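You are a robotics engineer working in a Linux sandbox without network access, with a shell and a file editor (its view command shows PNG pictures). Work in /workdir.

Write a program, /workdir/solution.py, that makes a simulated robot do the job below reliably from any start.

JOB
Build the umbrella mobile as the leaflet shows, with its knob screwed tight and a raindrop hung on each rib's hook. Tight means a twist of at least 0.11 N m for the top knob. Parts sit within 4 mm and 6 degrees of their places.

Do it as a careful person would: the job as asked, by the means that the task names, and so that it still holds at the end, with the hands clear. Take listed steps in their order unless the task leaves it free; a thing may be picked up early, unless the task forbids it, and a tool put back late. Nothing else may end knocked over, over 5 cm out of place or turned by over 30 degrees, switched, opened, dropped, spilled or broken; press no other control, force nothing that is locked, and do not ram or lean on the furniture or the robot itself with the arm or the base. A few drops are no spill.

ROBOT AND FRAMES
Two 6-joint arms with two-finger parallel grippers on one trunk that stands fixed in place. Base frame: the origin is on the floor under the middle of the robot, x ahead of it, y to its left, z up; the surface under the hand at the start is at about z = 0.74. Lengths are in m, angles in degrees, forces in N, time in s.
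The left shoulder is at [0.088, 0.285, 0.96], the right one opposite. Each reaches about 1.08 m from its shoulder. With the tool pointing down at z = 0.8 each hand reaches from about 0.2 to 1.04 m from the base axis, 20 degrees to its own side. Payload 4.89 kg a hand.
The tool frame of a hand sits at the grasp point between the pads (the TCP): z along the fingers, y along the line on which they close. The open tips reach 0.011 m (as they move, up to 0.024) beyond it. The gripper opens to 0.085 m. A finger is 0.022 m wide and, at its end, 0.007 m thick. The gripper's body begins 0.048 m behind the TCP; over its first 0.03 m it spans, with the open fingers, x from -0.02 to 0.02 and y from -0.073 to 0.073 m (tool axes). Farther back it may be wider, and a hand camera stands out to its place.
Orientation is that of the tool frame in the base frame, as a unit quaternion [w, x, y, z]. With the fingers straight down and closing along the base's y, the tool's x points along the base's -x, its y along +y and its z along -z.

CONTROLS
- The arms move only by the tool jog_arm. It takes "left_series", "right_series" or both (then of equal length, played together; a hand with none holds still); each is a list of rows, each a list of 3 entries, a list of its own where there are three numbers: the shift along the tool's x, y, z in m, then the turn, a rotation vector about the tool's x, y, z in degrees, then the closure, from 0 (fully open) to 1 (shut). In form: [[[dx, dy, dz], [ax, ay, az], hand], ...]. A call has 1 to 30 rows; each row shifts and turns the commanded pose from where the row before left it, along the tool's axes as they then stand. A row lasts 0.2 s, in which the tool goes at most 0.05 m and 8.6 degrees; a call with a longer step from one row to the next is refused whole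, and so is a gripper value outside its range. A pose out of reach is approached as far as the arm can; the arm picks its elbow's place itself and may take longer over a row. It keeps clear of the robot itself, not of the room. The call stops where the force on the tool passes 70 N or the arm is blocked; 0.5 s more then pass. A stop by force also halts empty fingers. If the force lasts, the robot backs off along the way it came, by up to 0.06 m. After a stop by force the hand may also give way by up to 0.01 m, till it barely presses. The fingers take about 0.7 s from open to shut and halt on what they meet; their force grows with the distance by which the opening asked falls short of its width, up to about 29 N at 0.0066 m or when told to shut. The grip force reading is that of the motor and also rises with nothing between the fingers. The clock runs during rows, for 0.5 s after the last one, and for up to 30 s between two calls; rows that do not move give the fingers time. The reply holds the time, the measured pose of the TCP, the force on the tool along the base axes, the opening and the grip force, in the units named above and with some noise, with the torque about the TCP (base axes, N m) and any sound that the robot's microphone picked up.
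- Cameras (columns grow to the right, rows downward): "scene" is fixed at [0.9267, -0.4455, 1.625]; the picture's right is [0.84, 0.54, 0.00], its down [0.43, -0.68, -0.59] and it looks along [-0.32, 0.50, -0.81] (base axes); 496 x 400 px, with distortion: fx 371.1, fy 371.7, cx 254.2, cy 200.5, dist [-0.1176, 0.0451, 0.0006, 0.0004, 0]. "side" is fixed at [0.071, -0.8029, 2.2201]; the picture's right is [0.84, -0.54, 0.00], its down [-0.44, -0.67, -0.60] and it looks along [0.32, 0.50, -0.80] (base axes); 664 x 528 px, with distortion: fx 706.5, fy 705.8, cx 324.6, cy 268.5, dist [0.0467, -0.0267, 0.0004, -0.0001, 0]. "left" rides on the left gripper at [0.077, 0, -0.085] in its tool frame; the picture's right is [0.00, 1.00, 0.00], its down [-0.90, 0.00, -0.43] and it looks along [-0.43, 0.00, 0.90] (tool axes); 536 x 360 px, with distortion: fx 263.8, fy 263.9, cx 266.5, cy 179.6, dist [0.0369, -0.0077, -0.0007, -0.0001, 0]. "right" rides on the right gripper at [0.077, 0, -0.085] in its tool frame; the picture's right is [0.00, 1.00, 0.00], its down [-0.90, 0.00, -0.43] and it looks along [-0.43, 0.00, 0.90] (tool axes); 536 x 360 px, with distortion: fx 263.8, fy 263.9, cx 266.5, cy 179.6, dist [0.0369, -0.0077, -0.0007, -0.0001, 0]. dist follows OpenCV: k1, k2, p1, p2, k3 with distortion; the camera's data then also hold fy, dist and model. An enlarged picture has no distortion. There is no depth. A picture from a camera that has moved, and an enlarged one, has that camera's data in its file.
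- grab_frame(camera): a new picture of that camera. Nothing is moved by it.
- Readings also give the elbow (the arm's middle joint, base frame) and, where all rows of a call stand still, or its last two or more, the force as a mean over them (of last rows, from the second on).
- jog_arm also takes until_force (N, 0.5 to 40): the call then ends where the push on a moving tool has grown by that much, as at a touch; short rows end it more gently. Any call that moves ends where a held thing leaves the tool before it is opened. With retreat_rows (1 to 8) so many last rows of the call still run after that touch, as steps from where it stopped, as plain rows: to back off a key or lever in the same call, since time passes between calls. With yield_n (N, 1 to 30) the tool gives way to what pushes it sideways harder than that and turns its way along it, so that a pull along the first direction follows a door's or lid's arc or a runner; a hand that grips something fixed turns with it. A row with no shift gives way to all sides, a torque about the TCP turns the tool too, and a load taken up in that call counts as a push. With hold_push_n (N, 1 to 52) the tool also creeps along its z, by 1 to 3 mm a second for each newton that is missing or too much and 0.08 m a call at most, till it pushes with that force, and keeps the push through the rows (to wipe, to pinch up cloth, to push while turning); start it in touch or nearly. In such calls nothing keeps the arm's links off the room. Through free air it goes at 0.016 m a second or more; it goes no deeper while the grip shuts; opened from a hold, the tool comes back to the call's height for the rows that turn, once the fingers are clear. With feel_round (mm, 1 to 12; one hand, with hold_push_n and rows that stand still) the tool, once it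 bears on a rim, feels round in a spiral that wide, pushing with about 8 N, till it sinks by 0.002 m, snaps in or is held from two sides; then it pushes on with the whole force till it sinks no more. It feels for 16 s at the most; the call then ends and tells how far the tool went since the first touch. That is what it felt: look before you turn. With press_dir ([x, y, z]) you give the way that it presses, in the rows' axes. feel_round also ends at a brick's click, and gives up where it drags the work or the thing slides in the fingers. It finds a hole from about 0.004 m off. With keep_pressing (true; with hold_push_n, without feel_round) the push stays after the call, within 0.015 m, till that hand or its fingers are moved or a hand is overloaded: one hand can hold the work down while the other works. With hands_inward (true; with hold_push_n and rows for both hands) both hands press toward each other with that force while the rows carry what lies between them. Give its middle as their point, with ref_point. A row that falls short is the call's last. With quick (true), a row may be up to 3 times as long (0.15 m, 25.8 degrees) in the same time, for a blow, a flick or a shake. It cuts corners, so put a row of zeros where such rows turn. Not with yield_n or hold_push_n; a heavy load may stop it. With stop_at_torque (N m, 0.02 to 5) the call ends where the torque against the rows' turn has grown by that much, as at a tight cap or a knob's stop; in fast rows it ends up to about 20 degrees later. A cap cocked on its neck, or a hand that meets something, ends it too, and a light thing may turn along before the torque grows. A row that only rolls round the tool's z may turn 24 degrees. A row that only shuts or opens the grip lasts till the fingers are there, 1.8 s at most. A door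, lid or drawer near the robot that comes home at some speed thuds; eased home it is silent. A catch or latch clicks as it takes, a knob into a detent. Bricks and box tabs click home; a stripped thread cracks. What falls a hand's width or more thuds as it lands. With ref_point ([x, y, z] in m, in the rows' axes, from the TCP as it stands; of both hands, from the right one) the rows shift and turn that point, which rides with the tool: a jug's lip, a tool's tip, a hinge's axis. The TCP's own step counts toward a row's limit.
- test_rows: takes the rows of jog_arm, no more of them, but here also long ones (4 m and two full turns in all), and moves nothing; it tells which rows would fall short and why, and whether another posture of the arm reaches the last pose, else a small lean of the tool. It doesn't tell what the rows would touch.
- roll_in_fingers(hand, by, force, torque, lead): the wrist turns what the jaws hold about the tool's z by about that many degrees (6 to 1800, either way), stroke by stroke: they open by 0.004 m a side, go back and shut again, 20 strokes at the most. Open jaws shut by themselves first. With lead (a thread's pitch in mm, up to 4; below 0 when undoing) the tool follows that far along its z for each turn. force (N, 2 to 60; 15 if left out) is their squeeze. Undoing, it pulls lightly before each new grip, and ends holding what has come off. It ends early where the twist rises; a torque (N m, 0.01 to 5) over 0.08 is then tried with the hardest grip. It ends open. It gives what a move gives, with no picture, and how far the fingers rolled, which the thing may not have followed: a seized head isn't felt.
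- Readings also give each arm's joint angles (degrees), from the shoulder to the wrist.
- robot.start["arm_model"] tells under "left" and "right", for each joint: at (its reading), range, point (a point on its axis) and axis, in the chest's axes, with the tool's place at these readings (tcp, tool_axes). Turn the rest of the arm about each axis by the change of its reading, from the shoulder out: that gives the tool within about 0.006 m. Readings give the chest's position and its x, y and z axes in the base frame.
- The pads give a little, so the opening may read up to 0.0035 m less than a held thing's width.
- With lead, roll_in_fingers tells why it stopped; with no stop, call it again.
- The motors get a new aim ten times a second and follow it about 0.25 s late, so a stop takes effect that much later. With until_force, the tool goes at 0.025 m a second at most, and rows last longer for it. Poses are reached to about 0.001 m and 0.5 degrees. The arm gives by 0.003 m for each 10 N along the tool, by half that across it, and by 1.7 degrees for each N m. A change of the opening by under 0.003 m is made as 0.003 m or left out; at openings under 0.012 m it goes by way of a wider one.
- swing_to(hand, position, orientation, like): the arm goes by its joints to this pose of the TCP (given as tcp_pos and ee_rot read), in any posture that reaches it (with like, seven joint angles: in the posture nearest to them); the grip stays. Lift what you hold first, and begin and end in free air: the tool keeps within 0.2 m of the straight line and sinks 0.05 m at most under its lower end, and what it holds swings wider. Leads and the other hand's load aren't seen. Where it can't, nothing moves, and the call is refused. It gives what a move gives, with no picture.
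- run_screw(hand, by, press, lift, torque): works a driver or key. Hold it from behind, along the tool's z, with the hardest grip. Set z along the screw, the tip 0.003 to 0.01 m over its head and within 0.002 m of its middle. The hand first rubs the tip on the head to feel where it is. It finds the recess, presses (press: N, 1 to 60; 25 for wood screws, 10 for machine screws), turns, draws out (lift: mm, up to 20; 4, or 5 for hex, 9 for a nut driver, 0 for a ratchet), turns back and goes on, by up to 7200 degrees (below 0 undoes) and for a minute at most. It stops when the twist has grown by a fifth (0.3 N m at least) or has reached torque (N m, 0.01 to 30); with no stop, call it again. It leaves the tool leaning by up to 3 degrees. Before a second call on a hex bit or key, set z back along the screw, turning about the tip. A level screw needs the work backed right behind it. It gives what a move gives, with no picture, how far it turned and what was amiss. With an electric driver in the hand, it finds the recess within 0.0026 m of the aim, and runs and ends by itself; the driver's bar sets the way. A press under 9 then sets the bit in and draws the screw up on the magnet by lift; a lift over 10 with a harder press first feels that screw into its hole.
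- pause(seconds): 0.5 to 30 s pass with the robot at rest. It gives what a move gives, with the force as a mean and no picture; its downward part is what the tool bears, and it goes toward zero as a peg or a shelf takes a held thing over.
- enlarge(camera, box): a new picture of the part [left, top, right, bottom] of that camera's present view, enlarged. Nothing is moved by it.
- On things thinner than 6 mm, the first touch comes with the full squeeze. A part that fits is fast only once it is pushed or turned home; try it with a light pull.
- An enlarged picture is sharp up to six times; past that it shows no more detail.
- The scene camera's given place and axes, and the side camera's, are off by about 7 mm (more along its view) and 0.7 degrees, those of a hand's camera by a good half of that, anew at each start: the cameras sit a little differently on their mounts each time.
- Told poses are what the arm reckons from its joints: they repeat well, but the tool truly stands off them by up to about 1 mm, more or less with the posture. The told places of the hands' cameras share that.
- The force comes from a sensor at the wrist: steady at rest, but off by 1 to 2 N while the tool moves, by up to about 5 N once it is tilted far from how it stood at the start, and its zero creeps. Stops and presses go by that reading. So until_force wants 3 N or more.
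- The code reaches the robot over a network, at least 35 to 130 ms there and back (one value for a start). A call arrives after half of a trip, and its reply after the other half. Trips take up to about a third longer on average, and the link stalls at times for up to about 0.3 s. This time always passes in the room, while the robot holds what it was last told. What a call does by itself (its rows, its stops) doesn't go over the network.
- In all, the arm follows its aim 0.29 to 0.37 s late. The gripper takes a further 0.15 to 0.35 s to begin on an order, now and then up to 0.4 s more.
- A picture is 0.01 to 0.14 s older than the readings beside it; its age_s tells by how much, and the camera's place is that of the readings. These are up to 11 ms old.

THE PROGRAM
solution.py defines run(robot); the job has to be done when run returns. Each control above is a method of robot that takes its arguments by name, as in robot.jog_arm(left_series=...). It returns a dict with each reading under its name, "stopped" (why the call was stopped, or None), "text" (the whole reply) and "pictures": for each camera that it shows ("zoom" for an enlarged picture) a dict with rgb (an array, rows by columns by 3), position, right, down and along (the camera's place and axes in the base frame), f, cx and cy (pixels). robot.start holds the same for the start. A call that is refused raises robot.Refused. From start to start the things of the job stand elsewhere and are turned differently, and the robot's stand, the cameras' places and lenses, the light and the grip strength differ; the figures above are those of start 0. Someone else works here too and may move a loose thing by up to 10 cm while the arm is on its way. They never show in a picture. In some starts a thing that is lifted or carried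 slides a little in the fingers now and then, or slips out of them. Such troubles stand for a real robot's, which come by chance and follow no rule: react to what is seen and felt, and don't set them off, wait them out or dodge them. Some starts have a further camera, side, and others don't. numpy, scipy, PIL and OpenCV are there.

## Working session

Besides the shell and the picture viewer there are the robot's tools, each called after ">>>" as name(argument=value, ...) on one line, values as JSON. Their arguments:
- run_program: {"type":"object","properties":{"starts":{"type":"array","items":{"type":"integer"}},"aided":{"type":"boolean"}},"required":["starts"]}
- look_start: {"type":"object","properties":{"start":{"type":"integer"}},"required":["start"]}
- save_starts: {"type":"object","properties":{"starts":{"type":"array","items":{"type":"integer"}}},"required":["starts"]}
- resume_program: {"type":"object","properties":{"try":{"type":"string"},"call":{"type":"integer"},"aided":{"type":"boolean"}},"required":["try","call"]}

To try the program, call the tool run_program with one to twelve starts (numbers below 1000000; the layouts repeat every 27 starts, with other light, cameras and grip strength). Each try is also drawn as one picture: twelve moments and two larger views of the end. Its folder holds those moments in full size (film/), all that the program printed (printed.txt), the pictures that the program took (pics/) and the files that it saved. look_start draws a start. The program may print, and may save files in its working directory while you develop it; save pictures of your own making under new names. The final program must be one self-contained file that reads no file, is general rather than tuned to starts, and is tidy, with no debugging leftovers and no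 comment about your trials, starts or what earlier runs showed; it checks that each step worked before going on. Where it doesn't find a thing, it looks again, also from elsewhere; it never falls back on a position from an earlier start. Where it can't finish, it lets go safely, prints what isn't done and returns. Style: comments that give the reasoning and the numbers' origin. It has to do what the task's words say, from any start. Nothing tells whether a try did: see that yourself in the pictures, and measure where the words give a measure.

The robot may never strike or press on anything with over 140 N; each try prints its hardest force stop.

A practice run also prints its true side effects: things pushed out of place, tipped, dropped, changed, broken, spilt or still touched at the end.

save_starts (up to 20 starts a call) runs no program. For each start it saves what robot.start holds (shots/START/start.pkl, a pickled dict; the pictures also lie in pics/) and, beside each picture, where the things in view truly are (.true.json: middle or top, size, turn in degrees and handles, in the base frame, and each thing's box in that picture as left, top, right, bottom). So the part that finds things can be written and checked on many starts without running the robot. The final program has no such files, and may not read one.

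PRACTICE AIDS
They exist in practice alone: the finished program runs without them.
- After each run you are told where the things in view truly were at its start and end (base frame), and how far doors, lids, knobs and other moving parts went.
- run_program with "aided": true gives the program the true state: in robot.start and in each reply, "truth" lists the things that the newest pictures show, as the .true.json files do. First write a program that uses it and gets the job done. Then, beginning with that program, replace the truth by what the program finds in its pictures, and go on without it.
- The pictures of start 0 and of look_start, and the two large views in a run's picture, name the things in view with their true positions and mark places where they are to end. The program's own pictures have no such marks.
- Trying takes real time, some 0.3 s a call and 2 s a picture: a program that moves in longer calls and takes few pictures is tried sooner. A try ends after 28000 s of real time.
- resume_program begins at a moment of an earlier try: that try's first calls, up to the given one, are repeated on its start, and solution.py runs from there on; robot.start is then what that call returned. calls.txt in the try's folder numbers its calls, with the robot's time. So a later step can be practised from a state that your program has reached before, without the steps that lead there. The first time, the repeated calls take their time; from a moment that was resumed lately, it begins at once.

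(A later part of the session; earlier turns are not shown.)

```bash
cd /workdir && cat src/50_bench.py
```

```text
# ---------------------------------------------------------------------------
# The bench: what stands where, and the looking that tells it.
# ---------------------------------------------------------------------------

TABLE = 0.74
TRAVEL = 0.335      # over the table: a drop, 71 mm below the TCP, then clears the knob by 3 cm


class Bench:
    def __init__(self, robot):
        self.robot = robot
        self.left, self.right = self.arms = Arm(robot, "left"), Arm(robot, "right")
        self.table = TABLE
        self.parts = kit()
        self.rng = np.random.default_rng(0)
        # The boards' poses, and "top": the base's frame as the mast leans and turns in its socket.
        self.where = {}

    @property
    def high(self):
        return self.table + TRAVEL

    def other(self, arm):
        return self.right if arm is self.left else self.left

    def built(self, kind):
        return [part for part in self.parts if part.kind is kind and part.state in ("placed", "built")]

    def site(self, part):
        return self.where[part.frame] @ part.site

    def store(self, part):
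        return self.where[part.holder] @ part.store

    def standing(self):
        """The parts whose places are known, with their poses."""
        return [(part, self.store(part) if part.state == "stored" else self.site(part))
                for part in self.parts if part.state in ("stored", "placed", "built")]

    def furniture(self):
        """Points all over the boards and the parts that stand on them."""
        return np.concatenate([carry(self.where[name], board.solid) for name, board in BOARDS.items()]
                              + [carry(pose, part.kind.solid) for part, pose in self.standing()])

    def obstacles(self, point):
        """Furniture and table round a point. Beyond 6 cm only wide parts of the hand matter, and fewer points do."""
        table = stack((filled(box(500, 500), 2.5), 0)) * MM + [*point[:2], self.table]
        points = np.r_[self.furniture(), table]
        distance = np.linalg.norm(points - point, axis=1)
        return points[(self.rng.random(len(points)) * distance ** 2 < 0.06 ** 2) & (distance < 0.3)]

    # -- Places for the hands -------------------------------------------------

    def free(self, arm, T):
        """Whether the arm can hold this pose clear of the trunk, the wall on the left and the other hand."""
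        x, y, _ = carry(T, [(0, 0, 0), (0, 0, -0.242), place(CAMERA)]).T
        return (arm.reaches(T) and abs(arm.roll(T)) < 165 and x.min() > 0.24 and y.max() < 0.48
                and np.min(arm.side * (y - self.other(arm).pose[1, 3])) > 0.15)

    def park(self, arm):
        arm.travel(upright([0.42, 0.42 * arm.side, self.high], 0) @ DOWN, self.high)

    def watch(self, arm):
        """To the post from which this hand sees both the mobile and what the other one holds over it."""
        arm.travel(sighting(place(at_height(self.where["base"], self.high - 0.06)), 0.4, -80 * arm.side, 30), self.high)

    def vantages(self, arm, point, dip):
        """The poses, all round a point and at about the height of travel, from which the hand can look at it."""
        distance = max((self.high + 0.075 - point[2]) / np.sin(np.radians(dip)), 0.25)
        poses = [sighting(point, distance, heading, dip) for heading in range(-150, 151, 15)]
        return [T for T in poses if self.free(arm, T)]

    # -- The boards -----------------------------------------------------------

    def note(self, name, T):
        if name == "base":
            self.where["top"] = T @ inv(self.where["base"]) @ self.where["top"] if "top" in self.where else T
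        self.where[name] = T

    def find(self, arm, name, anew=False):
        """Seeks a board in wide pictures: over the middle of the table, then nearer, then farther."""
        board, known = BOARDS[name], self.where.get(name)
        level = self.table + board.height * MM
        # Tray and rack are told from their half-turned selves by their contents, which dwindle.
        yaws = range(0, 360, 5) if known is None or name == "base" else yaw_of(known) + np.arange(-40, 41, 5)
        if not arm.load:
            arm.set_fingers(85, now=False)
        for x in (0.7, 0.5, 0.9):
            spot = np.array([x, (0.04 if name == "base" else 0.2) * arm.side, self.table])
            arm.travel(sighting(spot, 0.52, 0, 70), self.high)
            view = arm.look()
            # What stands on the base hides its shape from the search, so there the outline picks the yaw.
            guesses = search(view, board.patches, level, spot, 0.45, 0.004, yaws)[:None if name == "base" else 1]
            T, share = max((refit([view], [board.outline], T, (9, 9, 9, 0, 0, 4), (12, 6, 3, 2))
                            for T in guesses + [known] * (known is not None)), key=lambda fit: fit[1].min())
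            log("find", name, x, share, P(T))  # DEV
            if share.min() > 0.35:
                if known is None or anew or np.any(gap(known, at_height(T, level)) > (4, 2)):
                    self.note(name, at_height(T, level))
                return
        raise Trouble(f"the {name} is not to be seen")

    def follow(self, arm, name):
        """Measures a board's place again from where the hand is, just before it is needed."""
        outline, T = BOARDS[name].outline, self.where[name]
        # The upper and lower edges of tray and rack look alike, and may show as little as 4 mm apart.
        reaches = (8, 4, 2, 1) if name == "base" else (2.5, 1.5, 1)
        new, share = refit([arm.look(carry(T, outline.points))], [outline], T, (4, 4, 0.5, 0, 0, 2), reaches)
        log("follow", name, as_nudge(inv(T) @ new), share)  # DEV
        # From this near, 40 % or more of the base's outline is in view, and 20 % or more of the others'.
        if share.min() < (0.25 if name == "base" else 0.14):
            self.moved(arm, name)
        self.note(name, at_height(new, T[2, 3]))

    def moved(self, arm, name):
        arm.withdraw(self.high)
        self.find(arm, name)
        raise Trouble(f"the {name} was not where it had been")

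    def calibrate(self, arm):
        """Finds how the camera sits on the hand, from views of the base. Returns the base's pose."""
        base = self.where["base"]
        p, middle = place(base), arm.heading(base @ DOWN)
        views = []

        def view_from(*goals):
            arm.move(*goals)
            views.append(arm.look(carry(base, BASE_TOP.points), 20))
            if refit(views[-1:], [BASE_TOP], base, (9, 9, 9, 1, 1, 3), (12, 8, 4, 2))[1].min() < 0.3:
                raise Trouble("the base was not where it had been")

        for aside in (-0.03, 0.13):
            view_from(upright(p + [-0.03, aside * arm.side, 0.3], middle) @ DOWN)
        low = [arm.eased(upright(p + [0, 0, 0.13], middle) @ DOWN) @ turn(z=a) for a in (0, 100, -100)]
        view_from(at_height(low[0], self.high), low[0])
        view_from(low[1])
        view_from(low[2])
        # The shut fingertips find the height of the base's top, beside the collar.
        arm.set_fingers(0, now=False)
        spot = raised(upright(p + [-0.04, 0.02 * arm.side, 0], middle) @ DOWN, fingertips(0))
        arm.move(raised(spot, 60))
        arm.feel(raised(spot, 15), 6, 5)
        touched = arm.feel(raised(spot, -12), 4, 2)
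        top = carry(arm.pose @ at(z=fingertips(0)), (0, 0, 0))[2]
        if not touched or abs(top - p[2]) > 9 * MM:
            raise Trouble("the base was not where it had been")
        base = at_height(base, top)
        arm.set_fingers(85, now=False)
        view_from(at_height(arm.aim, self.high), sighting(p, 0.44, -80 * arm.side, 40))

        # The three low views differ by a roll of the wrist alone and agree exactly. The others
        # are taken in other postures, and each may be off by a fraction of a millimetre.
        def poses(x):
            slack = [x[10:13], x[13:16], *np.zeros((3, 3)), x[16:19]]
            scale = np.diag([1 + x[19] / 100] * 3 + [1])
            return [inv(view.told @ nudge(x[:6])) @ at(*s) @ base @ nudge([*x[6:9], 0, 0, x[9]]) @ scale
                    for view, s in zip(views, slack)]

        x, shares = fit([(view, BASE_TOP) for view in views], poses,
                        [5, 5, 8, 0.6, 0.6, 0.6, 10, 10, 0.2, 3] + [0.3] * 9 + [0.3], (12, 8, 4, 2, 1, 1))
        log("calibrate", arm.name, base[2, 3] * 1000 - 762, x[:10], shares)  # DEV
        if shares.min() < 0.35:
            raise Trouble("the views of the base do not agree")
        arm.mount = nudge(x[:6])
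        return base @ nudge([*x[6:9], 0, 0, x[9]])

    # -- The mobile -----------------------------------------------------------

    def sight_top(self, arm):
        """Measures how the mast leans and is turned, by the uppermost parts that it carries.

        Its socket leaves it about a degree of lean and a few degrees of turn. Hub and cap are seen
        from straight above, by the hand that is to work on them; the ribs by both hands.
        """
        parts = self.built(RIB) if self.built(KNOB) else self.built(CAP) or self.built(HUB)
        top, models, sites = self.where["top"], [part.kind.models[0] for part in parts], [part.site for part in parts]
        points = np.concatenate([carry(top @ site, model.points) for model, site in zip(models, sites)])
        views = [hand.look(points, 12) for hand in (self.arms if len(parts) > 1 else [arm])]
        spread = (0, 0, 0.3, 1.2, 1.2, 0 if parts[0].kind is CAP else 3)
        new, shares = refit(views, models, top, spread, (7, 4, 2, 1, 0.6), within=sites)
        log("top", as_nudge(inv(self.where["base"]) @ new), np.sort(shares.ravel())[::-1][:4])  # DEV
        if shares.max() < 0.25:
            self.moved(arm, "base")
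        self.where["top"] = at_height(new, top[2, 3])

    def confirm(self, arm, part):
        """Looks whether the part shows where it should: from the watching hand's post, else from nearer."""
        site, model = self.site(part), part.kind.models[0]
        points = carry(site, model.points)
        middle = points.mean(0)

        def squareness(T):
            return abs(unit(middle - place(T @ CAMERA)) @ site[:3, 1]) if part.kind.flat else 1.0

        def shows(hand):
            # One picture cannot tell distance, so the outline may only shift and turn across the view.
            view = hand.look(points, 15)
            F = framed(middle, np.cross(middle - place(view.pose), (0, 0, 1)), middle - place(view.pose))
            new, share = refit([view], [model], F, (3, 3, 0, 0, 0, 3), within=[inv(F) @ site])
            log("confirm", part, hand.name, gap(F, new), share, squareness(hand.pose))  # DEV
            # Over half of the hub's outline is its slots; with less in view it could be upside down.
            return share.min() > (0.55 if part.kind is HUB else 0.3) and np.all(gap(F, new) < (3.5, 5))

        def nearer():
            for dip in (50, 40):
                for T in sorted(self.vantages(arm, middle, dip), key=squareness)[:-5:-3]:
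                    arm.travel(T, self.high)
                    yield arm

        watcher = self.other(arm)
        if not (squareness(watcher.pose) > 0.35 and shows(watcher) or any(map(shows, nearer()))):
            part.state, part.pose = "lost", site
            raise Trouble(f"the {part} does not show in its place")
        part.state = "built"

    # -- A part that has gone astray --------------------------------------------

    def unexplained(self, view, kind):
        """How much each pixel looks like this kind of part and unlike what is known to be there."""
        paint, tints = kind.models[0].paint, tint(view.rgb)
        like, ground = paint.member(view.rgb), np.zeros(view.size[::-1], int)
        for i, (name, board) in enumerate(BOARDS.items(), 1):
            ground[view.covered(carry(self.where[name], board.solid), 2.5)] = i
        taken, explained = np.zeros(like.shape, bool), np.zeros(like.shape)
        for part, pose in self.standing():
            covered = view.covered(carry(pose, part.kind.solid), 2)
            taken |= covered
            # Over a known part of the same colour nothing can be told.
            own = part.kind.models[0].paint
            alike = 0.75 * own.member(view.rgb[covered]) if own is paint else np.maximum(*[p.member(view.rgb[covered]) for p in (own, WOOD)])
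            explained[covered] = np.maximum(explained[covered], alike)
        for i in np.unique(ground[~taken]):
            usual = np.median(tints[(ground == i) & ~taken], axis=0)
            like[ground == i] *= 1 - np.exp(-np.sum(((tints[ground == i] - usual) / (0.13, 0.13, 1.0)) ** 2, axis=1))
        return cv2.GaussianBlur(np.float32(like * (1 - explained)), (0, 0), 1.5)

    def recognise(self, part, views, spot, again):
        """How much of the part shows near the spot in these views, from 0 to 1, and its best pose there."""
        kind = part.kind
        masks = [self.unexplained(view, kind) for view in views]
        # Places that show the colour in two views or more; up high only the mobile could hold anything.
        cells = np.moveaxis(np.mgrid[-0.16:0.16:0.004, -0.16:0.16:0.004, 0:0.24:0.004], 0, -1) + [*spot[:2], self.table]
        seen = np.array([view.under(mask, cells) * view.shows(view.project(cells)) for view, mask in zip(views, masks)])
        possible = (cells[..., 2] < self.table + 0.1) | (np.linalg.norm((cells - place(self.where["base"]))[..., :2], axis=-1) < 0.13)
        votes = ndimage.gaussian_filter((np.mean(seen * np.roll(seen, 1, axis=0), axis=0) + 2 * seen.prod(0)) * possible, 2)
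        peaks = (votes == ndimage.maximum_filter(votes, 9)) & (votes > max(0.02, 0.3 * votes.max()))
        on, off = kind.probes
        weights = np.r_[np.full(len(on), 1 / len(on)), np.full(len(off), -0.5 / max(len(off), 1))]
        centred = shift(*kind.solid.mean(0))
        guesses = [self.store(part), self.site(part)] + [part.pose] * again
        for rank, peak in enumerate(cells[peaks][np.argsort(-votes[peaks])[:4]]):
            distinct = []
            for T in match(views, masks, np.r_[on, off], weights, peak, self.rng):
                if not any(kind.alike(T, U) for U in distinct):
                    distinct.append(T)
            guesses += distinct[:10 if rank == 0 else 4]
        twins = [place(pose @ centred) for other, pose in self.standing() if other.kind is kind]
        best = 0.0, 0.0, None
        for T in (T @ aspect for T in guesses for aspect in kind.aspects):
            T, shares = refit(views, kind.models, T @ centred, (4, 4, 4, 8, 8, 8), within=[inv(centred)] * len(kind.models))
            T = T @ inv(centred)
            coloured = min(0.4 + np.mean([view.under(mask, carry(T @ aspect, on)) for view, mask in zip(views, masks)
                                          for aspect in kind.aspects]), 1)
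            weight = evidence(views, kind.models, T, shares) * coloured
            log("   guess", weight, coloured, shares.ravel(), as_nudge(T @ centred))  # DEV
            if (weight > best[0] and carry(T, kind.solid)[:, 2].min() > self.table - 4 * MM
                    and all(np.linalg.norm(twin - place(T @ centred)) > 6 * MM for twin in twins)):
                best = weight, shares[:, 0].mean() * coloured, T
        return best[1:]

    def look_round(self, spot, half, normal=(0, 0, 1)):
        """Three views of a square (m) round the spot: from two sides, 120 degrees apart, and from above.

        None should see a face with this normal edge-on. A little chance makes a second look differ from the first.
        """
        def ray(T):
            return unit(spot - place(T @ CAMERA))

        def merit(T):
            return min(abs(ray(T) @ normal), 0.5) + self.rng.uniform(0, 0.05)

        def apart(a, b):
            return abs(wrap(bearing(ray(a)) - bearing(ray(b))))

        arm = self.left if spot[1] > 0 else self.right
        self.park(self.other(arm))
        arm.set_fingers(85, now=False)
        low, steep = self.vantages(arm, spot, 52), self.vantages(arm, spot, 72)
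        if len(low) < 2 or not steep:
            return []
        a, b = max(combinations(low, 2), key=lambda pair: sum(map(merit, pair)) - abs(apart(*pair) - 120) / 200)
        between = max(steep, key=lambda T: merit(T) + min(apart(T, a), apart(T, b), 60) / 300 - abs(arm.roll(T) - arm.roll(a)) / 3000)
        views = []
        for T in (a, between, b):
            arm.travel(T, self.high)
            views.append(arm.look(spot[None], half / MM))
        return views

    def locate(self, part):
        """Seeks a lost part, from where it was last known outward over the table."""
        last = carry(part.pose, part.kind.solid.mean(0))
        self.park(self.right)
        for name in ("base", "rack"):
            self.find(self.left, name)
        self.park(self.left)
        self.find(self.right, "tray")
        spots = [np.array([last[0] + x, last[1] + y, self.table + 0.03]) for x in np.arange(-2, 3) * 0.2 for y in np.arange(-4, 5) * 0.2]
        spots = [spot for spot in spots if 0.25 < spot[0] < 0.9 and abs(spot[1]) < 0.55]
        best = 0.25, None
        for spot in sorted(spots, key=lambda spot: np.linalg.norm(spot - last)):
            views = self.look_round(spot, 0.13)
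            merit, pose = self.recognise(part, views, spot, False) if views else (0, None)
            log("locate", part, spot, merit, None if pose is None else as_nudge(pose))  # DEV
            if merit > 0.25:
                # Enlarged pictures, centred on it, settle whether that is the part and just how it lies.
                part.pose, spot = pose, carry(pose, part.kind.solid.mean(0))
                views = self.look_round(spot, np.ptp(part.kind.solid, axis=0).max() / 2 + 0.025,
                                        pose[:3, 1] if part.kind.flat else (0, 0, 1))
                merit, pose = self.recognise(part, views, spot, True) if views else (0, None)
                log("closer", part, spot, merit, None if pose is None else as_nudge(pose))  # DEV
                best = max(best, (merit, pose), key=lambda option: option[0])
                if merit > 0.45:
                    break
        if best[1] is None:
            raise Trouble(f"the {part} is not to be seen")
        part.state, part.pose = "built" if self.is_home(part, best[1]) else "loose", best[1]
        # How the round mast is turned hardly shows, but back in the tray's socket it can be turned only one way.
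        if part.kind is MAST and MAST.alike(part.pose, self.store(part)):
            part.state = "stored"

    def is_home(self, part, pose):
        error, middle = inv(self.site(part)) @ pose, part.kind.solid.mean(0)
        askew = abs(wrap(yaw_of(error), part.kind.period)) * part.kind.flat
        return np.linalg.norm(carry(error, middle) - middle) < 3.2 * MM and error[2, 2] > np.cos(np.radians(5)) and askew < 5.5
```

```bash
cd /workdir && sed -n 1,270p src/60_job.py
```

```text
# ---------------------------------------------------------------------------
# The job.
# ---------------------------------------------------------------------------

TRIES = 12
TIGHT = 0.17        # N m: half as much again as the job asks, for the noise in the wrist's reading


class Job(Bench):

    # -- Getting ready ----------------------------------------------------------

    def survey(self):
        self.find(self.left, "rack")
        self.find(self.right, "tray")
        self.park(self.right)
        self.find(self.left, "base")
        self.draw_base_near()
        self.right.shift_frame(np.eye(4))
        base = self.calibrate(self.left)
        self.note("base", base)
        self.watch(self.left)
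        # The arms reckon their places about a millimetre apart; the right one is put in the left one's frame.
        apart = place(base) - place(self.calibrate(self.right))
        if np.linalg.norm(apart) > 5 * MM:
            raise Trouble("the base was not where it had been")
        self.right.shift_frame(shift(*apart))
        self.table = base[2, 3] - BOARDS["base"].height * MM
        # With the cameras' mounts known, tray and rack are found to a millimetre or two.
        for arm, name in ((self.right, "tray"), (self.left, "rack")):
            self.find(arm, name, anew=True)

    def draw_base_near(self):
        """Sets the base nearer if the hands could not reach all round the finished mobile."""
        def within_reach(p, spare=0.0):
            # The hands go up to 0.135 m from the mast at 0.17 m over the base, and need room to watch it.
            return abs(p[1]) + spare < 0.08 and all(
                arm.reaches(upright(p + [*(0.135 + spare) * unit(p[:2] - arm.shoulder[:2]), 0.17], 0) @ DOWN) for arm in self.arms)

        def leeway(p):
            rim = carry(shift(*p - now) @ self.where["base"], BASE_TOP.points)
            outside = [np.abs(carry(inv(self.where[name]), rim)[:, :2]) / MM - BOARDS[name].corners.max(0) for name in ("tray", "rack")]
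            return np.linalg.norm(np.maximum(np.concatenate(outside), 0), axis=1).min()

        now = place(self.where["base"])
        if within_reach(now) or self.built(MAST):
            return
        spots = [now + [x, y, 0] for x in np.arange(-0.3, 0.05, 0.01) for y in np.arange(-0.15, 0.15, 0.01)]
        spots = [p for p in spots if within_reach(p, 0.01) and leeway(p) > 6]
        spots = [p for p in spots if min(map(leeway, np.linspace(now, p, 6))) >= min(leeway(now), 6) - 1]
        if not spots:
            return
        goal = min(spots, key=lambda p: np.linalg.norm(p - now) / MM + 3 * max(0, 35 - leeway(p)))
        arm = self.left
        # The collar has twelve flats, 33 mm across; the fingertips stay 2 mm over the base's top.
        grip = min((at(z=25.5) @ turn(z=a) @ DOWN for a in range(15, 360, 30)),
                   key=lambda T: abs(arm.roll(self.where["base"] @ T)))
        arm.set_fingers(60, now=False)
        arm.travel(raised(self.where["base"] @ grip, 70), self.high)
        self.follow(arm, "base")
        grip, way = self.where["base"] @ grip, shift(*goal - place(self.where["base"]))
        arm.feel(grip, 6, 5)
        arm.set_fingers(0)
        log("collar", arm.width, place(way))  # DEV
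        try:
            if abs(arm.width - 33) > 3:
                raise Trouble("the base's collar is not between the fingers")
            # Its weight of 10 N takes up 3 mm of the lift.
            if arm.jog(arm.line(grip, raised(grip, 7), 4) + arm.line(raised(grip, 7), way @ raised(grip, 7), 12)):
                raise Trouble("the base does not move")
            arm.feel(way @ raised(grip, -1), 9, 1.5)
        finally:
            arm.set_fingers(60)
        self.note("base", way @ self.where["base"])
        arm.move(raised(arm.aim, 90))
        self.follow(arm, "base")
        arm.withdraw(self.high)

    # -- Choosing a grip --------------------------------------------------------

    def awkwardness(self, arm, T, at_base):
        """Grows as the wrist nears its stop, and as knuckles or camera near the mast or the ribs."""
        posts = [(pose, 8) for part, pose in self.standing() if part.kind is MAST and part.state == "stored"]
        if self.built(MAST) and not at_base:
            posts.append((self.where["base"], 122 if self.built(RIB) else 32))
        cost = (arm.roll(T) / 165) ** 2 + 100 * (abs(arm.roll(T)) > 165) + 50 * (not arm.reaches(raised(T, 30)))
        for post, radius in posts:
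            for x, y, size in ((0, 50, 25), (0, -50, 25), (77, 0, 32)):
                space = np.linalg.norm((place(T @ at(x, y)) - place(post))[:2]) / MM - size - radius
                cost += max(0, (40 - space) / 15) ** 2
        return cost

    def best_site(self, arm, part, grip):
        """Of the turns in which the part fits its site, the easiest from this grip: cost and site."""
        sites = [part.site @ turn(z=a) for a in range(0, 360, part.kind.period)]
        # A rib is best held with the camera on the hub's side, where it keeps over the mobile.
        extra = 3 * (part.kind is RIB and grip[0, 0] > 0)
        return min(((extra + self.awkwardness(arm, self.where[part.frame] @ site @ grip, True), site) for site in sites),
                   key=lambda option: option[0])

    def cost_to_go(self, arm, part, grip, width):
        """What is left to do from a grip: building the part in, or one pass to the other hand, or two."""
        if workable(part.kind, grip):
            return min(self.best_site(arm, part, grip)[0], 10)
        return 5 + min([cost for cost, _, _ in passes(part.kind, grip, width, thorough=False)], default=5)

    # -- Taking a part ----------------------------------------------------------

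    def take(self, arm, part, pose, width, play):
        """Shuts the fingers on the part, which is at this pose, and checks them for its width."""
        # Fingers that miss swing on forward, so they are sent only as far as the full squeeze needs.
        opened, least = arm.width, max(0.9 * width - 3.5, 2.5)
        arm.set_fingers(least - 4 if width > 20 else 0)
        log("gripped", part, arm.width, width, arm.force)  # DEV
        if not least < arm.width < 1.1 * width + 2:
            arm.set_fingers(opened)
            return False
        arm.set_fingers(0, now=False)
        # The pads centre the part between them, and square a flat one to themselves.
        held = inv(arm.pose) @ pose
        if workable(part.kind, inv(held)):
            held = at(y=-carry(held, part.kind.solid.mean(0))[1] / MM) @ held
        if part.kind.flat and abs(held[1, 1]) > 0.7:
            pivot = np.array([0, 0, 0.015])
            normal = held[:3, 1] * np.sign(held[1, 1])
            held = about(pivot, turn(*np.degrees(np.cross(normal, (0, 1, 0))))) @ held
            held[1, 3] = 0
        arm.load, part.state, part.pose, part.play = part, "held", held, play
        return True

    def lift(self, arm, unloaded):
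        """Lifts a part out of its place. No part weighs 1 N; with 3 N more than unloaded, its holder hangs on it."""
        start, part = arm.aim, arm.load
        arm.back_out()
        log("lifted", unloaded[2] - arm.force[2])  # DEV
        if unloaded[2] - arm.force[2] > 3:
            arm.feel(start, 12)
            arm.let_go("lost")
            arm.set_fingers(opening_for(arm.width))
            raise Trouble(f"the {part} is stuck")
        arm.rise(self.high)

    def pick(self, part):
        """Takes a part from its place in the tray or the rack, with the hand on that side."""
        arm, kind = self.right if part.holder == "tray" else self.left, part.kind
        self.watch(self.other(arm))
        # Only the mast is so tall that the tool may have to lean to reach it.
        grip = min((grip for grip in kind.grips if kind is MAST or grip[2, 2] < -0.999),
                   key=lambda grip: self.awkwardness(arm, self.store(part) @ grip, False)
                   + self.best_site(arm, part, grip)[0] + 200 * (1 + grip[2, 2]))
        arm.set_fingers(min(kind.width + 17, 85), now=False)
        arm.travel(raised(self.store(part) @ grip, 70), self.high)
        self.follow(arm, part.holder)
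        store = self.store(part)
        arm.trim(raised(store @ grip, 45))
        unloaded = arm.force
        blocked = arm.feel(shift(*place(arm.aim) - place(arm.pose)) @ store @ grip, 6, 5)
        if blocked or not self.take(arm, part, store, kind.width, (4, 0, 4, 0, 1 if kind is KNOB else 4, 0)):
            part.state, part.pose = "lost", store
            raise Trouble(f"the {part} is not in its place in the {part.holder}")
        self.lift(arm, unloaded)

    def approachable(self, arm, goal):
        return self.free(arm, goal) and self.free(arm, run_up(goal))

    def approach(self, arm, goal, opening, beyond):
        """Along the fingers to the goal, the last 4 cm by feel. Returns whether they touched, and the force before."""
        arm.set_fingers(opening, now=False)
        arm.travel(run_up(goal), self.high)
        arm.exit = [place(run_up(goal)) - place(goal @ at(z=-40))]
        arm.trim(goal @ at(z=-40))
        unloaded = arm.force
        return arm.feel(shift(*place(arm.aim) - place(arm.pose)) @ goal @ at(z=beyond), 4, 1.5), unloaded

    def gather(self, part):
        """Takes a part up however it lies, by the best pinch that the things round it allow."""
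        kind, pose = part.kind, part.pose
        middle = carry(pose, kind.solid.mean(0))
        arm, obstacles = self.left if middle[1] > 0 else self.right, self.obstacles(middle)
        self.park(self.other(arm))
        # A little chance in the costs makes a second try differ from a first that has failed.
        options = [(cost + self.rng.uniform(0, 0.8 * part.misses) + (arm.roll(pose @ grip) / 165) ** 2, grip, width)
                   for cost, grip, width in pinches(kind, -pose[2, :3], carry(inv(pose), obstacles))
                   if self.approachable(arm, pose @ grip)]
        part.state, part.misses = "lost", part.misses + 1
        if not options or part.misses % 3 == 0:
            self.drag(arm, carry(pose, kind.solid), obstacles)
            raise Trouble(f"there was no getting hold of the {part} where it lay")
        cost, grip, width = min(sorted(options, key=lambda option: option[0])[:60],
                                key=lambda option: option[0] + self.cost_to_go(arm, part, *option[1:]))
        log("gather", part, len(options), cost, width, as_nudge(grip), workable(kind, grip))  # DEV
        # What the part lies on is felt for, and the tips then keep 0.5 mm over it as they swing shut.
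        goal, swing = pose @ grip, fingertips(width) - fingertips(opening_for(width))
        beyond = 0 if workable(kind, grip) and kind.flat else swing + 2.5
        touched, unloaded = self.approach(arm, goal, opening_for(width), beyond)
        short = swing - as_nudge(inv(goal) @ arm.pose)[2]
        log("reached", touched, short, arm.force)  # DEV
        if touched and short > 4:
            raise Trouble(f"the fingers met something on their way to the {part}")
        if touched or beyond:
            arm.move(arm.aim @ at(z=-swing - 0.5 if touched else -swing))
        if not self.take(arm, part, pose, width, (4, 1, 3, 5, 6, 6)):
            raise Trouble(f"the fingers missed the {part}")
        from_mast = (middle - place(self.where["top"])) * (1, 1, 0)
        if not self.built(RIB) or np.linalg.norm(from_mast) > 0.15 or middle[2] > self.site(self.built(RIB)[0])[2, 3]:
            arm.exit = None
        elif middle[2] > self.table + 0.08:
            arm.exit = [(0, 0, 0.007), 0.035 * unit(from_mast)]             # off a hook
        else:
            arm.exit = [(0, 0, 0.014), place(run_up(goal)) - place(goal)]   # out from under the ribs
        self.lift(arm, unloaded)
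        part.misses = 0

    def drag(self, arm, solid, obstacles):
        """Draws a part toward more room with the fingertips, whose rubber grips it better than wood does."""
        options = [option for option in drags(solid, obstacles, self.rng) if self.approachable(arm, option[1])]
        if options:
            cost, goal, way = min(options, key=lambda option: option[0])
            log("drag", len(options), cost, as_nudge(goal @ at(z=24.5) @ DOWN), way * 1000)  # DEV
            if self.approach(arm, goal, 0, 4)[0]:
                # The arm gives 0.3 mm for each newton, so a millimetre deeper it presses with some 3 N.
                pressed = raised(arm.aim, -1)
                arm.jog([pressed] + arm.line(pressed, shift(*way) @ pressed, 4))
                log("dragged", arm.force)  # DEV

    def inspect(self, arm, part, toward):
        """Shows the part to the cameras, to see how it really sits in the fingers.

        The hand stands with its own camera over the mast, turned as near to the pose toward as
        leaves the part open to the watching hand. That looks at the back of a finger where the part
        reaches well beyond the pads and may swing between them, else through the gap between the fingers.
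        """
        watcher, kind = self.other(arm), part.kind
        self.watch(watcher)
        by_faces = kind.flat and abs(part.pose[1, 1]) > 0.7
        shows = []
        for yaw in (90, 270) if by_faces or kind is MAST else (0, 180):
            tcp = place(upright(place(at_height(self.where["base"], self.high)), yaw - 80 * watcher.side) @ at(77))
            shows.append(upright(tcp, yaw + bearing(tcp - place(watcher.pose @ CAMERA))) @ DOWN)
        arm.travel(min(shows, key=lambda T: abs(arm.roll(T) - arm.roll(toward)) + 999 * (abs(arm.roll(T)) > 165)), self.high)
        tool, points = arm.pose @ at(z=15), carry(arm.pose @ part.pose, kind.solid)
        views = [watcher.look(points, 25)] + ([] if by_faces else [arm.look(points, 15)])
        views[0].displace(-arm.bias)
        play = np.array(part.play) * (1, 0, 1, 0, 1, 0) if by_faces else np.maximum(part.play, (0, 0.3, 0, 0.5, 0, 0))

        def best_of(starts):
            # A part that was gathered up may also be the other way up than it seemed where it lay.
            fits = []
            for within in (at(z=-15) @ part.pose @ aspect for aspect in kind.aspects[:2 if part.play[3] else 1]):
                for start in starts:
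                    new, shares = refit(views, kind.models, tool, play, (6, 3, 1.5, 0.8), start, [within] * len(kind.models))
                    fits.append((evidence(views, kind.models, new @ within, shares + 0.05 * (not fits)), new @ within, shares))
            return max(fits, key=lambda fit: fit[0])[1:]

        # The arms agree to a millimetre or two only. A pad that shows clearly before a plate tells by how much.
        if by_faces:
            near_pad = pad(np.sign(carry(inv(tool), place(views[0].pose))[1]), kind.models[0].paint)
            seen, share = refit(views, [near_pad], arm.pose, (1, 0, 1, 0, 0, 0), (3, 1.5, 0.8))
            log("pad", as_nudge(inv(arm.pose) @ seen), share)  # DEV
            if share.min() > 0.2:
                arm.bias = arm.bias + place(seen) - place(arm.pose)
                views[0].displace(place(arm.pose) - place(seen))

        # A part that slides does so between the pads: mostly downward, and it may swing as it goes.
        new, shares = best_of([(0, 0, z, 0, 0, 0) for z in (0, 6, 12)])
        if shares.max() < 0.45:
            new, shares = best_of([(x, 0, z, 0, pitch, 0) for x in (0, -8, 8) for z in range(-6, 25, 6) for pitch in range(-30, 31, 15)])
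        log("inspect", part, as_nudge(inv(tool) @ new @ inv(at(z=-15) @ part.pose)), shares.ravel())  # DEV
```

```bash
cd /workdir && sed -n 271,520p src/60_job.py; cat dev/hooks.py dev/chaos.py dev/tools.py dev/mk.sh
```

```text
        if shares.max() < 0.2:
            self.put_down(arm)
            raise Trouble(f"the {part} cannot be made out in the fingers")
        part.pose = inv(arm.pose) @ new

    def hand_over(self, giver, part):
        """Passes the part to the other hand, in a grip that is nearer to the one it is built in from."""
        taker, kind, held = self.other(giver), part.kind, part.pose
        middle, options = carry(held, kind.solid.mean(0)), []
        for cost, grip, width in sorted(passes(kind, inv(held), giver.width), key=lambda option: option[0])[:60]:
            # The tools form a V, each leaning toward its own shoulder, in the clear before the robot.
            z = (held @ grip)[:3, 2]
            vee = framed(middle, giver.side * (z - (0, 0, 1)), -(z + (0, 0, 1)))
            cost += self.cost_to_go(taker, part, grip, width)
            for swing in (0, -25, 25):
                T = upright([0.5, 0, self.high + 0.02], swing) @ inv(vee)
                poses = (giver, T), (taker, T @ held @ grip), (taker, T @ held @ grip @ at(z=-90))
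                if all(arm.reaches(pose) and abs(arm.roll(pose)) < 160 for arm, pose in poses):
                    options.append((cost + abs(swing) / 25 + self.rng.uniform(0, 0.5 * self.attempt), T, grip, width))
        if not options:
            self.put_down(giver)
            raise Trouble(f"the other hand cannot get at the {part}")
        cost, T, grip, width = min(options, key=lambda option: option[0])
        log("pass", part, len(options), cost, width, as_nudge(grip), giver.roll(T), taker.roll(T @ held @ grip))  # DEV
        taker.set_fingers(opening_for(width), now=False)
        self.park(taker)
        giver.travel(T, self.high)
        pose = giver.pose @ held
        taker.travel(pose @ grip @ at(z=-90), self.high)
        taker.exit = [-0.09 * (pose @ grip)[:3, 2]]
        taker.trim(pose @ grip @ at(z=-50))
        if taker.feel(pose @ grip, 4) or not self.take(taker, part, pose, width, (4, 1, 3, 3, 6, 3)):
            raise Trouble(f"the other hand missed the {part}")
        giver.load = None
        giver.set_fingers(giver.width + 10)
        giver.move(giver.aim @ at(z=-90), stride=15)
        taker.exit = None
        self.park(giver)

    def put_down(self, arm):
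        """Lays what the hand holds on the emptiest piece of the table, to be sought and gripped anew."""
        furniture = self.furniture()[::20, :2]
        spots = [(x, y * arm.side) for x in np.arange(0.4, 0.6, 0.03) for y in np.arange(-0.05, 0.35, 0.03)]
        spot = max(spots, key=lambda spot: min(np.linalg.norm(furniture - spot, axis=1).min(), 0.12) + 0.1 * spot[0])
        self.park(self.other(arm))
        length = carry(arm.load.pose, arm.load.kind.solid)[:, 2].max()
        goal = upright([*spot, self.table + max(length, 0.025)], 0) @ DOWN
        arm.travel(raised(goal, 45), self.high)
        arm.feel(raised(goal, -10), 4)
        arm.let_go("lost")
        arm.set_fingers(min(arm.width + 30, 85))
        arm.withdraw(self.high)

    # -- Building it in ---------------------------------------------------------

    def seat(self, arm, part, site):
        """Lowers the part by feel till it is home. Where it meets the rim, it tries round about."""
        kind, goal = part.kind, site @ inv(part.pose)
        # The openings are bevelled and about 1.7 mm wider than what goes in, so steps of 1.1 mm find them.
        ring = [(x, y, 0, 0, 0, 0) for x, y in ((1.1, 0), (-1.1, 0), (0, 1.1), (0, -1.1))]
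        tries = [np.zeros(6)] + ring
        if part.jams:
            tries += [(0, 0, 0, 0, 0, a) for a in (8, -8, 16, -16, 23, -23, 30) if kind in (MAST, HUB)]
            tries += [(x, y, 0, 0, 0, 0) for x, y in ngon(8, 2.2)]
        # The knob comes to rest on the first turn of the thread, about 5 mm short of its seat.
        home, height = 7 if kind is KNOB else min(kind.depth, 18) / 3, kind.depth + 18
        for offset in tries:
            aim = site @ nudge(offset) @ inv(part.pose)
            arm.trim(raised(aim, height), place(part.pose))
            for force in (6, 12):
                touched = arm.feel(at_height(arm.aim, goal[2, 3] - 9 * MM), force)
                short = (arm.pose[2, 3] - goal[2, 3]) / MM
                log("felt", part, force, offset, touched, as_nudge(inv(goal) @ arm.pose)[:3] * (1, 1, -1), arm.force)  # DEV
                if not 2.2 < short < kind.depth / 2 or kind is KNOB:
                    break
            if not touched or short > kind.depth + 5:
                break
            if short < home:
                return
            height = min(short + 8, kind.depth + 3)
            arm.move(raised(arm.aim, height - short))
        part.jams += 1
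        raise Trouble(f"the {part} did not go home")

    def insert(self, arm, part):
        kind, grip = part.kind, inv(part.pose)
        site = self.best_site(arm, part, grip)[1]
        if part.frame == "top" and kind is not HUB:
            self.sight_top(arm)
            arm.move(at_height(self.where["top"] @ site @ grip, self.high))
        else:
            arm.travel(raised(self.where["base"] @ site @ grip, kind.depth + 36), self.high)
            self.follow(arm, "base")
        site = self.where[part.frame] @ site
        self.seat(arm, part, site)
        # The knob stays in the fingers for turning if they are in line with its axis.
        if kind is not KNOB or np.any(np.abs(as_nudge(inv(DOWN) @ grip)[:2]) > 2) or grip[2, 2] > -0.997:
            arm.let_go("placed")
            arm.set_fingers(kind.width + 10)
            arm.withdraw(self.high)

    def hang(self, arm, part):
        """Threads the drop's hole over the hook's lip from outside, and sets it down on the hook."""
        grip = inv(part.pose)
        site = self.best_site(arm, part, grip)[1]
        rib = self.site(part) @ inv(ON_HOOK)
        out = rib[:3, 0] * 22 * MM
        # Lifted by 7 mm, the hole clears the lip by 3 mm or more all round.
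        arm.travel(shift(*out) @ raised(self.where["top"] @ site @ grip, 75), self.high)
        arm.feel(raised(arm.aim, -68), 4, 5)
        views = [hand.look(carry(rib, RIB.solid)) for hand in self.arms]
        new, shares = refit(views, RIB.models, rib, (2, 2, 2, 0.5, 2, 3))
        log("rib", as_nudge(inv(rib) @ new), shares.ravel())  # DEV
        if shares.max() < 0.25:
            self.moved(arm, "base")
        goal = shift(*place(new @ at(103.5, 0, -21)) - place(rib @ at(103.5, 0, -21))) @ self.where["top"] @ site @ grip
        arm.trim(shift(*out) @ raised(goal, 7))
        arm.exit = [1.3 * out]
        if arm.feel(raised(goal, 7), 3):
            raise Trouble(f"the {part} did not pass over its hook")
        arm.exit = None
        arm.move(raised(goal, 0.8), stride=3)
        arm.let_go("placed")
        arm.set_fingers(10)
        arm.withdraw(self.high)

    def tighten(self, arm, knob):
        """Screws the knob down till the twist is reached, then sets the mast straight again."""
        if arm.load:
            arm.let_go("placed")
        else:
            self.watch(self.other(arm))
            arm.set_fingers(opening_for(KNOB.width), now=False)
            arm.travel(at_height(upright(place(self.site(knob)), 0) @ DOWN @ at(-77), self.high), self.high)
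            self.sight_top(arm)
            goal = min((self.site(knob) @ at(z=4) @ grip for grip in KNOB.grips if grip[2, 2] < -0.999), key=lambda T: abs(arm.roll(T)))
            arm.move(at_height(goal, self.high))
            arm.trim(raised(goal, 35))
            if arm.feel(goal, 5):
                raise Trouble("the fingers met something over the knob")
        # The thread's pitch is 1 mm, and a call makes about three turns of the six that are needed.
        for _ in range(5):
            reply = self.robot.roll_in_fingers(hand=arm.name, by=1800, force=20, torque=TIGHT, lead=1.0)
            arm.read(reply)
            arm.aim, arm.closure = arm.pose, 1 - arm.width / 85
            log("rolled", reply["text"][-100:], (arm.pose[2, 3] - self.site(knob)[2, 3]) / MM)  # DEV
            if reply["stopped"]:
                break
        if "torque asked for" not in (reply["stopped"] or ""):
            knob.state = "lost"
            raise Trouble(f"the knob has not come tight ({reply['stopped'] or 'it keeps turning'})")
        # Tightening turns the mast through the play of its socket. Turning it back takes next to no
        # twist; the move ends at under half of the knob's, so that the knob cannot come loose.
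        for again in (True, True, False):
            self.sight_top(arm)
            off = np.abs(as_nudge(inv(self.where["base"]) @ self.where["top"])[3:])
            if not again or np.all(off < (0.4, 0.4, 1.2)):
                break
            back = self.where["base"] @ inv(self.where["top"])
            arm.set_fingers(0)
            arm.jog(arm.line(arm.aim, back @ arm.aim, 0.5), stop_at_torque=0.4 * TIGHT)
            arm.set_fingers(opening_for(KNOB.width))
        arm.withdraw(self.high)

    def mount(self, part):
        """Takes a part from whatever state it is in to being built in and seen there."""
        if part.state == "lost":
            self.locate(part)
            if part.state == "built" and part.kind is KNOB:
                part.state = "placed"
        if part.state == "stored":
            self.pick(part)
        elif part.state == "loose":
            self.gather(part)
        arm = self.right if part.holder == "tray" else self.left
        if part.state == "held":
            for _ in range(4):
                arm = self.left if self.left.load else self.right
                grip = inv(part.pose)
                self.inspect(arm, part, self.where[part.frame] @ self.best_site(arm, part, grip)[1] @ grip)
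                if workable(part.kind, inv(part.pose)) and self.best_site(arm, part, inv(part.pose))[0] < 100:
                    break
                self.hand_over(arm, part)
            else:
                raise Trouble(f"the {part} is still not held the right way up")
            self.hang(arm, part) if part.kind is DROP else self.insert(arm, part)
        if part.state != "built":
            self.watch(self.other(arm))
            if part.kind is KNOB:
                self.tighten(arm, part)
            self.confirm(arm, part)

    def persist(self, step, *parts, patience=TRIES):
        """Runs a step, and after any trouble backs both hands off and runs it again.

        Once the patience has run out, a part that is astray is left for later.
        """
        for self.attempt in range(TRIES):
            try:
                for arm in self.arms:
                    arm.withdraw(self.high)
                if self.attempt >= patience and parts[0].state == "lost":
                    return None
                return step(*parts)
            except (Trouble, self.robot.Refused) as trouble:
                print(f"Trouble: {trouble}.")
                log("TROUBLE", trouble)  # DEV
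        raise Trouble(f"{TRIES} tries at one step have failed")

    def build(self):
        if not self.where:  # DEV
            self.persist(self.survey)  # DEV
        #F self.persist(self.survey)
        # A part that has fallen among its fellows is easier to see and to get at once they are gone.
        for group in [list(group) for _, group in groupby(self.parts, lambda part: part.kind.name)]:
            for patience in (3, TRIES):
                for part in group:
                    if part.state != "built":
                        checkpoint(self, part)  # DEV
                        self.persist(self.mount, part, patience=patience)
        # What the knob does not clamp could have been knocked since, so it is looked at once more.
        for part in self.built(DROP) + self.built(DUCK) + self.built(SPLASH):
            part.state = "placed"
            checkpoint(self, part)  # DEV
            self.persist(self.mount, part)

    def finish(self):
        """Lays down whatever is still held and takes both hands away."""
        for arm in self.arms:
            if arm.load:
                self.put_down(arm)
        for arm in self.arms:
            self.park(arm)


def run(robot):
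    job = Job(robot)
    restore(job)  # DEV
    for step in (job.build, lambda: job.persist(job.finish)):
        try:
            step()
        except Trouble as trouble:
            print(f"Giving up: {trouble}.")
    missing = [str(part) for part in job.parts if part.state != "built"]
    print("Not built in: " + ", ".join(missing) if missing else "The mobile is built and its knob is tight.")


# ---- dev hooks ----
import json, pickle, traceback, time
from PIL import Image
np.set_printoptions(precision=2, suppress=True, linewidth=200)
_S = dict(n=0, calls=0, t=0.0, job=None, part=None)
def P(T): return '[%.4f %.4f %.4f yaw %.2f]' % (*place(T), yaw_of(T))
def log(*a):
    s = ' '.join('%.3g' % x if isinstance(x, (float, np.floating)) else str(x).replace('\n', '') for x in a)
    with open('log.txt', 'a') as f: f.write('c%d p%d t%.0f %s\n' % (_S['calls'], _S['n'], _S['t'], s))
class _Robot:
    def __init__(s, r):
        s._r = r; s.start = r.start; s.Refused = r.Refused
        if RESUME:
            s.start = dict(pictures={k: dict(f=1, cx=1, cy=1, rgb=np.zeros((2, 2, 3))) for k in ('left', 'right')})
            for k in ('left', 'right'): s.start.update({k + '_ee_rot': [0, 0, 1, 0], k + '_tcp_pos': [0, 0, 0], k + '_force': [0, 0, 0], k + '_grip_width': 0})
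    def __getattr__(s, name):
        f = getattr(s._r, name)
        def call(**k):
            r = f(**k); _S['calls'] += 1; _S['t'] = r.get('time', _S['t']); _S['last'] = r
            with open('replies.txt', 'a') as o: o.write('c%d %s %s\n%s\n' % (_S['calls'], name, {a: b for a, b in k.items() if 'series' not in a}, r['text']))
            if r.get('stopped') and 'until_force' not in k: log('STOPPED', name, r['stopped'])
            if 'heard' in r['text']: log('HEARD', r['text'][r['text'].index('heard'):][:60])
            return r
        return call
def _plain(o): return {k: v for k, v in vars(o).items() if k not in ('robot', 'left', 'right', 'arms', 'parts', 'load', 'rng')}
def _state(job):
    return dict(job=_plain(job), left=_plain(job.left), right=_plain(job.right), S={k: _S[k] for k in ('n', 'calls', 't')},
                counts=[(p.jams, p.misses) for p in job.parts], parts=[(p.state, p.pose, p.play) for p in job.parts], part=job.parts.index(_S['part']) if _S['part'] else None,
                loads=[job.parts.index(a.load) if a.load else None for a in job.arms])
_look = Arm.look
def look(self, *a, **k):
    v = _look(self, *a, **k); pic = _S['last']['pictures']['zoom']; _S['n'] += 1
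    name = 'q%03d' % _S['n']
    Image.fromarray(np.asarray(pic['rgb']).astype(np.uint8)).save(name + '.png')
    d = _state(_S['job']); d.update(pic={k: x for k, x in pic.items() if k != 'rgb'}, pose=v.pose, arm=self.name, truth=_S['last'].get('truth'),
                                    by=[f.name for f in traceback.extract_stack() if f.name[0] != '<'][-2])
    pickle.dump(d, open(name + '.pkl', 'wb'))
    return v
Arm.look = look
def checkpoint(job, part):
    _S['part'] = part
    pickle.dump(_state(job), open('state_%d.pkl' % _S['calls'], 'wb')); log('== checkpoint', part, part.state)
    if str(part) == STOP_AT: raise SystemExit
def _load(job, d):
    vars(job).update(d['job']); vars(job.left).update(d['left']); vars(job.right).update(d['right'])
    for p, (state, pose, play) in zip(job.parts, d['parts']): p.state, p.pose, p.play = state, pose, play
    for p, c in zip(job.parts, d.get('counts', [])): p.jams, p.misses = c
    for a, i in zip(job.arms, d['loads']): a.load = None if i is None else job.parts[i]
def restore(job):
    _S['job'] = job
    if RESUME:
        d = pickle.loads(RESUME); _load(job, d); _S.update(d['S'])
_run = run
def run(robot):
    try: _run(_Robot(robot))
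    except SystemExit: pass
    except Exception: log('CRASH', traceback.format_exc()); traceback.print_exc()
    log('END cpu', time.process_time())
# ---- dev only: opens the fingers during a carry, to practise recovery ----
_C = dict(rng=None, left={}, done=set())
CH_KINDS = globals().get('CH_KINDS', None)
_jog = Arm.jog
def jog(self, poses, **options):
    part = self.load
    if _C['rng'] is None: _C['rng'] = np.random.default_rng(int(self.f * 1e4) + CH_SEED)
    if part is None or options or part in _C['done'] or (CH_KINDS and part.kind.name not in CH_KINDS) or len(poses) < 4:
        return _jog(self, poses, **options)
    r = _C['rng']
    if part not in _C['left']:
        _C['left'][part] = int(r.integers(5, 12)) if r.random() < 0.7 else int(r.integers(12, 36))
        if r.random() > CH_P.get(part.kind.name, 1): _C['done'].add(part); return _jog(self, poses, **options)
    k = _C['left'][part]
    if k > len(poses):
        _C['left'][part] -= len(poses); return _jog(self, poses, **options)
    _C['done'].add(part)
    _jog(self, poses[:k]); self.load = None
    self.set_fingers(min(self.width + 8, 85)); self.set_fingers(0); self.load = part
    log('CHAOS', part, place(self.pose) * 1000)
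    raise Trouble(f"the {self.let_go('lost')} has been dropped on purpose")
Arm.jog = jog
_persist = Job.persist
def persist(self, step, *parts, **k):
    import builtins
    global print
    print = lambda *a: None if 'on purpose' in a[0] else builtins.print(*a)
    return _persist(self, step, *parts, **k)
Job.persist = persist
import json,glob,os,sys,pickle,time
from PIL import Image
for _f in sorted(glob.glob('/workdir/src/*.py')): exec(compile(open(_f).read(),_f,'exec'))
np.set_printoptions(precision=2,suppress=True,linewidth=170)
QUIET=False
def log(*a):
    if not QUIET: print(*['%.3g'%x if isinstance(x,(float,np.floating)) else x for x in a])
def P(T): return '[%.4f %.4f %.4f yaw %.2f]' % (*place(T), yaw_of(T))
class _R:
    Refused=KeyError
    start=dict(pictures={k: dict(f=1, cx=1, cy=1, rgb=np.zeros((2, 2, 3))) for k in ('left', 'right')})
    for k in ('left', 'right'): start.update({k + '_ee_rot': [0, 0, 1, 0], k + '_tcp_pos': [0, 0, 0], k + '_force': [0, 0, 0], k + '_grip_width': 0})
def job_of(d):
    job=Job(_R()); vars(job).update(d['job']); vars(job.left).update(d['left']); vars(job.right).update(d['right'])
    for p, (state, pose, play) in zip(job.parts, d['parts']): p.state, p.pose, p.play = state, pose, play
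    for a, i in zip(job.arms, d['loads']): a.load = None if i is None else job.parts[i]
    return job
def q(run,n):
    f='/workdir/runs/%s/q%03d'%(run.replace(':','_start'),int(n)); d=pickle.load(open(f+'.pkl','rb'))
    pic=dict(d['pic'],rgb=np.array(Image.open(f+'.png').convert('RGB'))); v=View(pic,np.eye(4),np.eye(4))
    v.pose=d['pose']; v.back=inv(v.pose); v.raw=pic['rgb']; v.job=job_of(d); v.part=None if d['part'] is None else v.job.parts[d['part']]
    v.by=d['by']; v.truth=d.get('truth'); v.name='%s q%d %s %s %s'%(run,int(n),d['arm'][0],d['by'],v.part); return v
def rect(view,T,x0,x1,y0,y1,ppm,grid=5,label=10):
    """picture of plane (x,y) of frame T, mm ranges; y up"""
    xs=x0+(np.arange(int((x1-x0)*ppm))+.5)/ppm; ys=y1-(np.arange(int((y1-y0)*ppm))+.5)/ppm
    X,Y=np.meshgrid(xs,ys); P=carry(T,np.stack([X,Y,0*X],-1)*MM)
    im=cv2.remap(view.raw,view.project(P).astype(np.float32),None,cv2.INTER_CUBIC)
    if grid:
        for gx in np.arange(np.ceil(x0/grid)*grid,x1,grid):
            for gy in np.arange(np.ceil(y0/grid)*grid,y1,grid):
                cv2.circle(im,(int((gx-x0)*ppm),int((y1-gy)*ppm)),1,(255,255,255) if (gx%label or gy%label) else (0,255,255),-1)
            if gx%label==0: cv2.putText(im,'%d'%gx,(int((gx-x0)*ppm)-8,12),0,0.4,(255,0,255),1)
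        for gy in np.arange(np.ceil(y0/label)*label,y1,label): cv2.putText(im,'%d'%gy,(0,int((y1-gy)*ppm)+4),0,0.4,(255,0,255),1)
    return im
def tile(ims,cols,out='/workdir/v/a.png'):
    w=max(i.shape[1] for i in ims); h=max(i.shape[0] for i in ims); rows=(len(ims)+cols-1)//cols
    W=np.zeros((h*rows,w*cols,3),np.uint8)
    for k,i in enumerate(ims): W[(k//cols)*h:(k//cols)*h+i.shape[0],(k%cols)*w:(k%cols)*w+i.shape[1]]=i
    Image.fromarray(W).save(out)
def overlay(view,items,s=1.0,rot=True):
    im=cv2.resize(view.raw,None,fx=s,fy=s,interpolation=cv2.INTER_CUBIC)
    for T,m in items:
        Tc=inv(view.pose)@T; o=m.seen_from(place(inv(Tc)))
        for u in view.pixels(carry(Tc,o.points)):
            u=(u+.5)*s-.5
            if abs(u).max()<1e4: cv2.circle(im,(int(u[0]*16),int(u[1]*16)),12,(255,0,255),-1,cv2.LINE_AA,4)
    im=im[::-1,::-1].copy() if rot else im
    cv2.putText(im,view.name,(3,12),0,0.45,(255,255,0),1)
    return im
#!/bin/bash
# dev/mk.sh SEED 'dict of probabilities' [build args]
cd /workdir; (echo "CH_SEED=$1; CH_P=$2"; cat dev/chaos.py) > /tmp/chaos.py; shift 2; python3 build.py extra=/tmp/chaos.py "$@"
```

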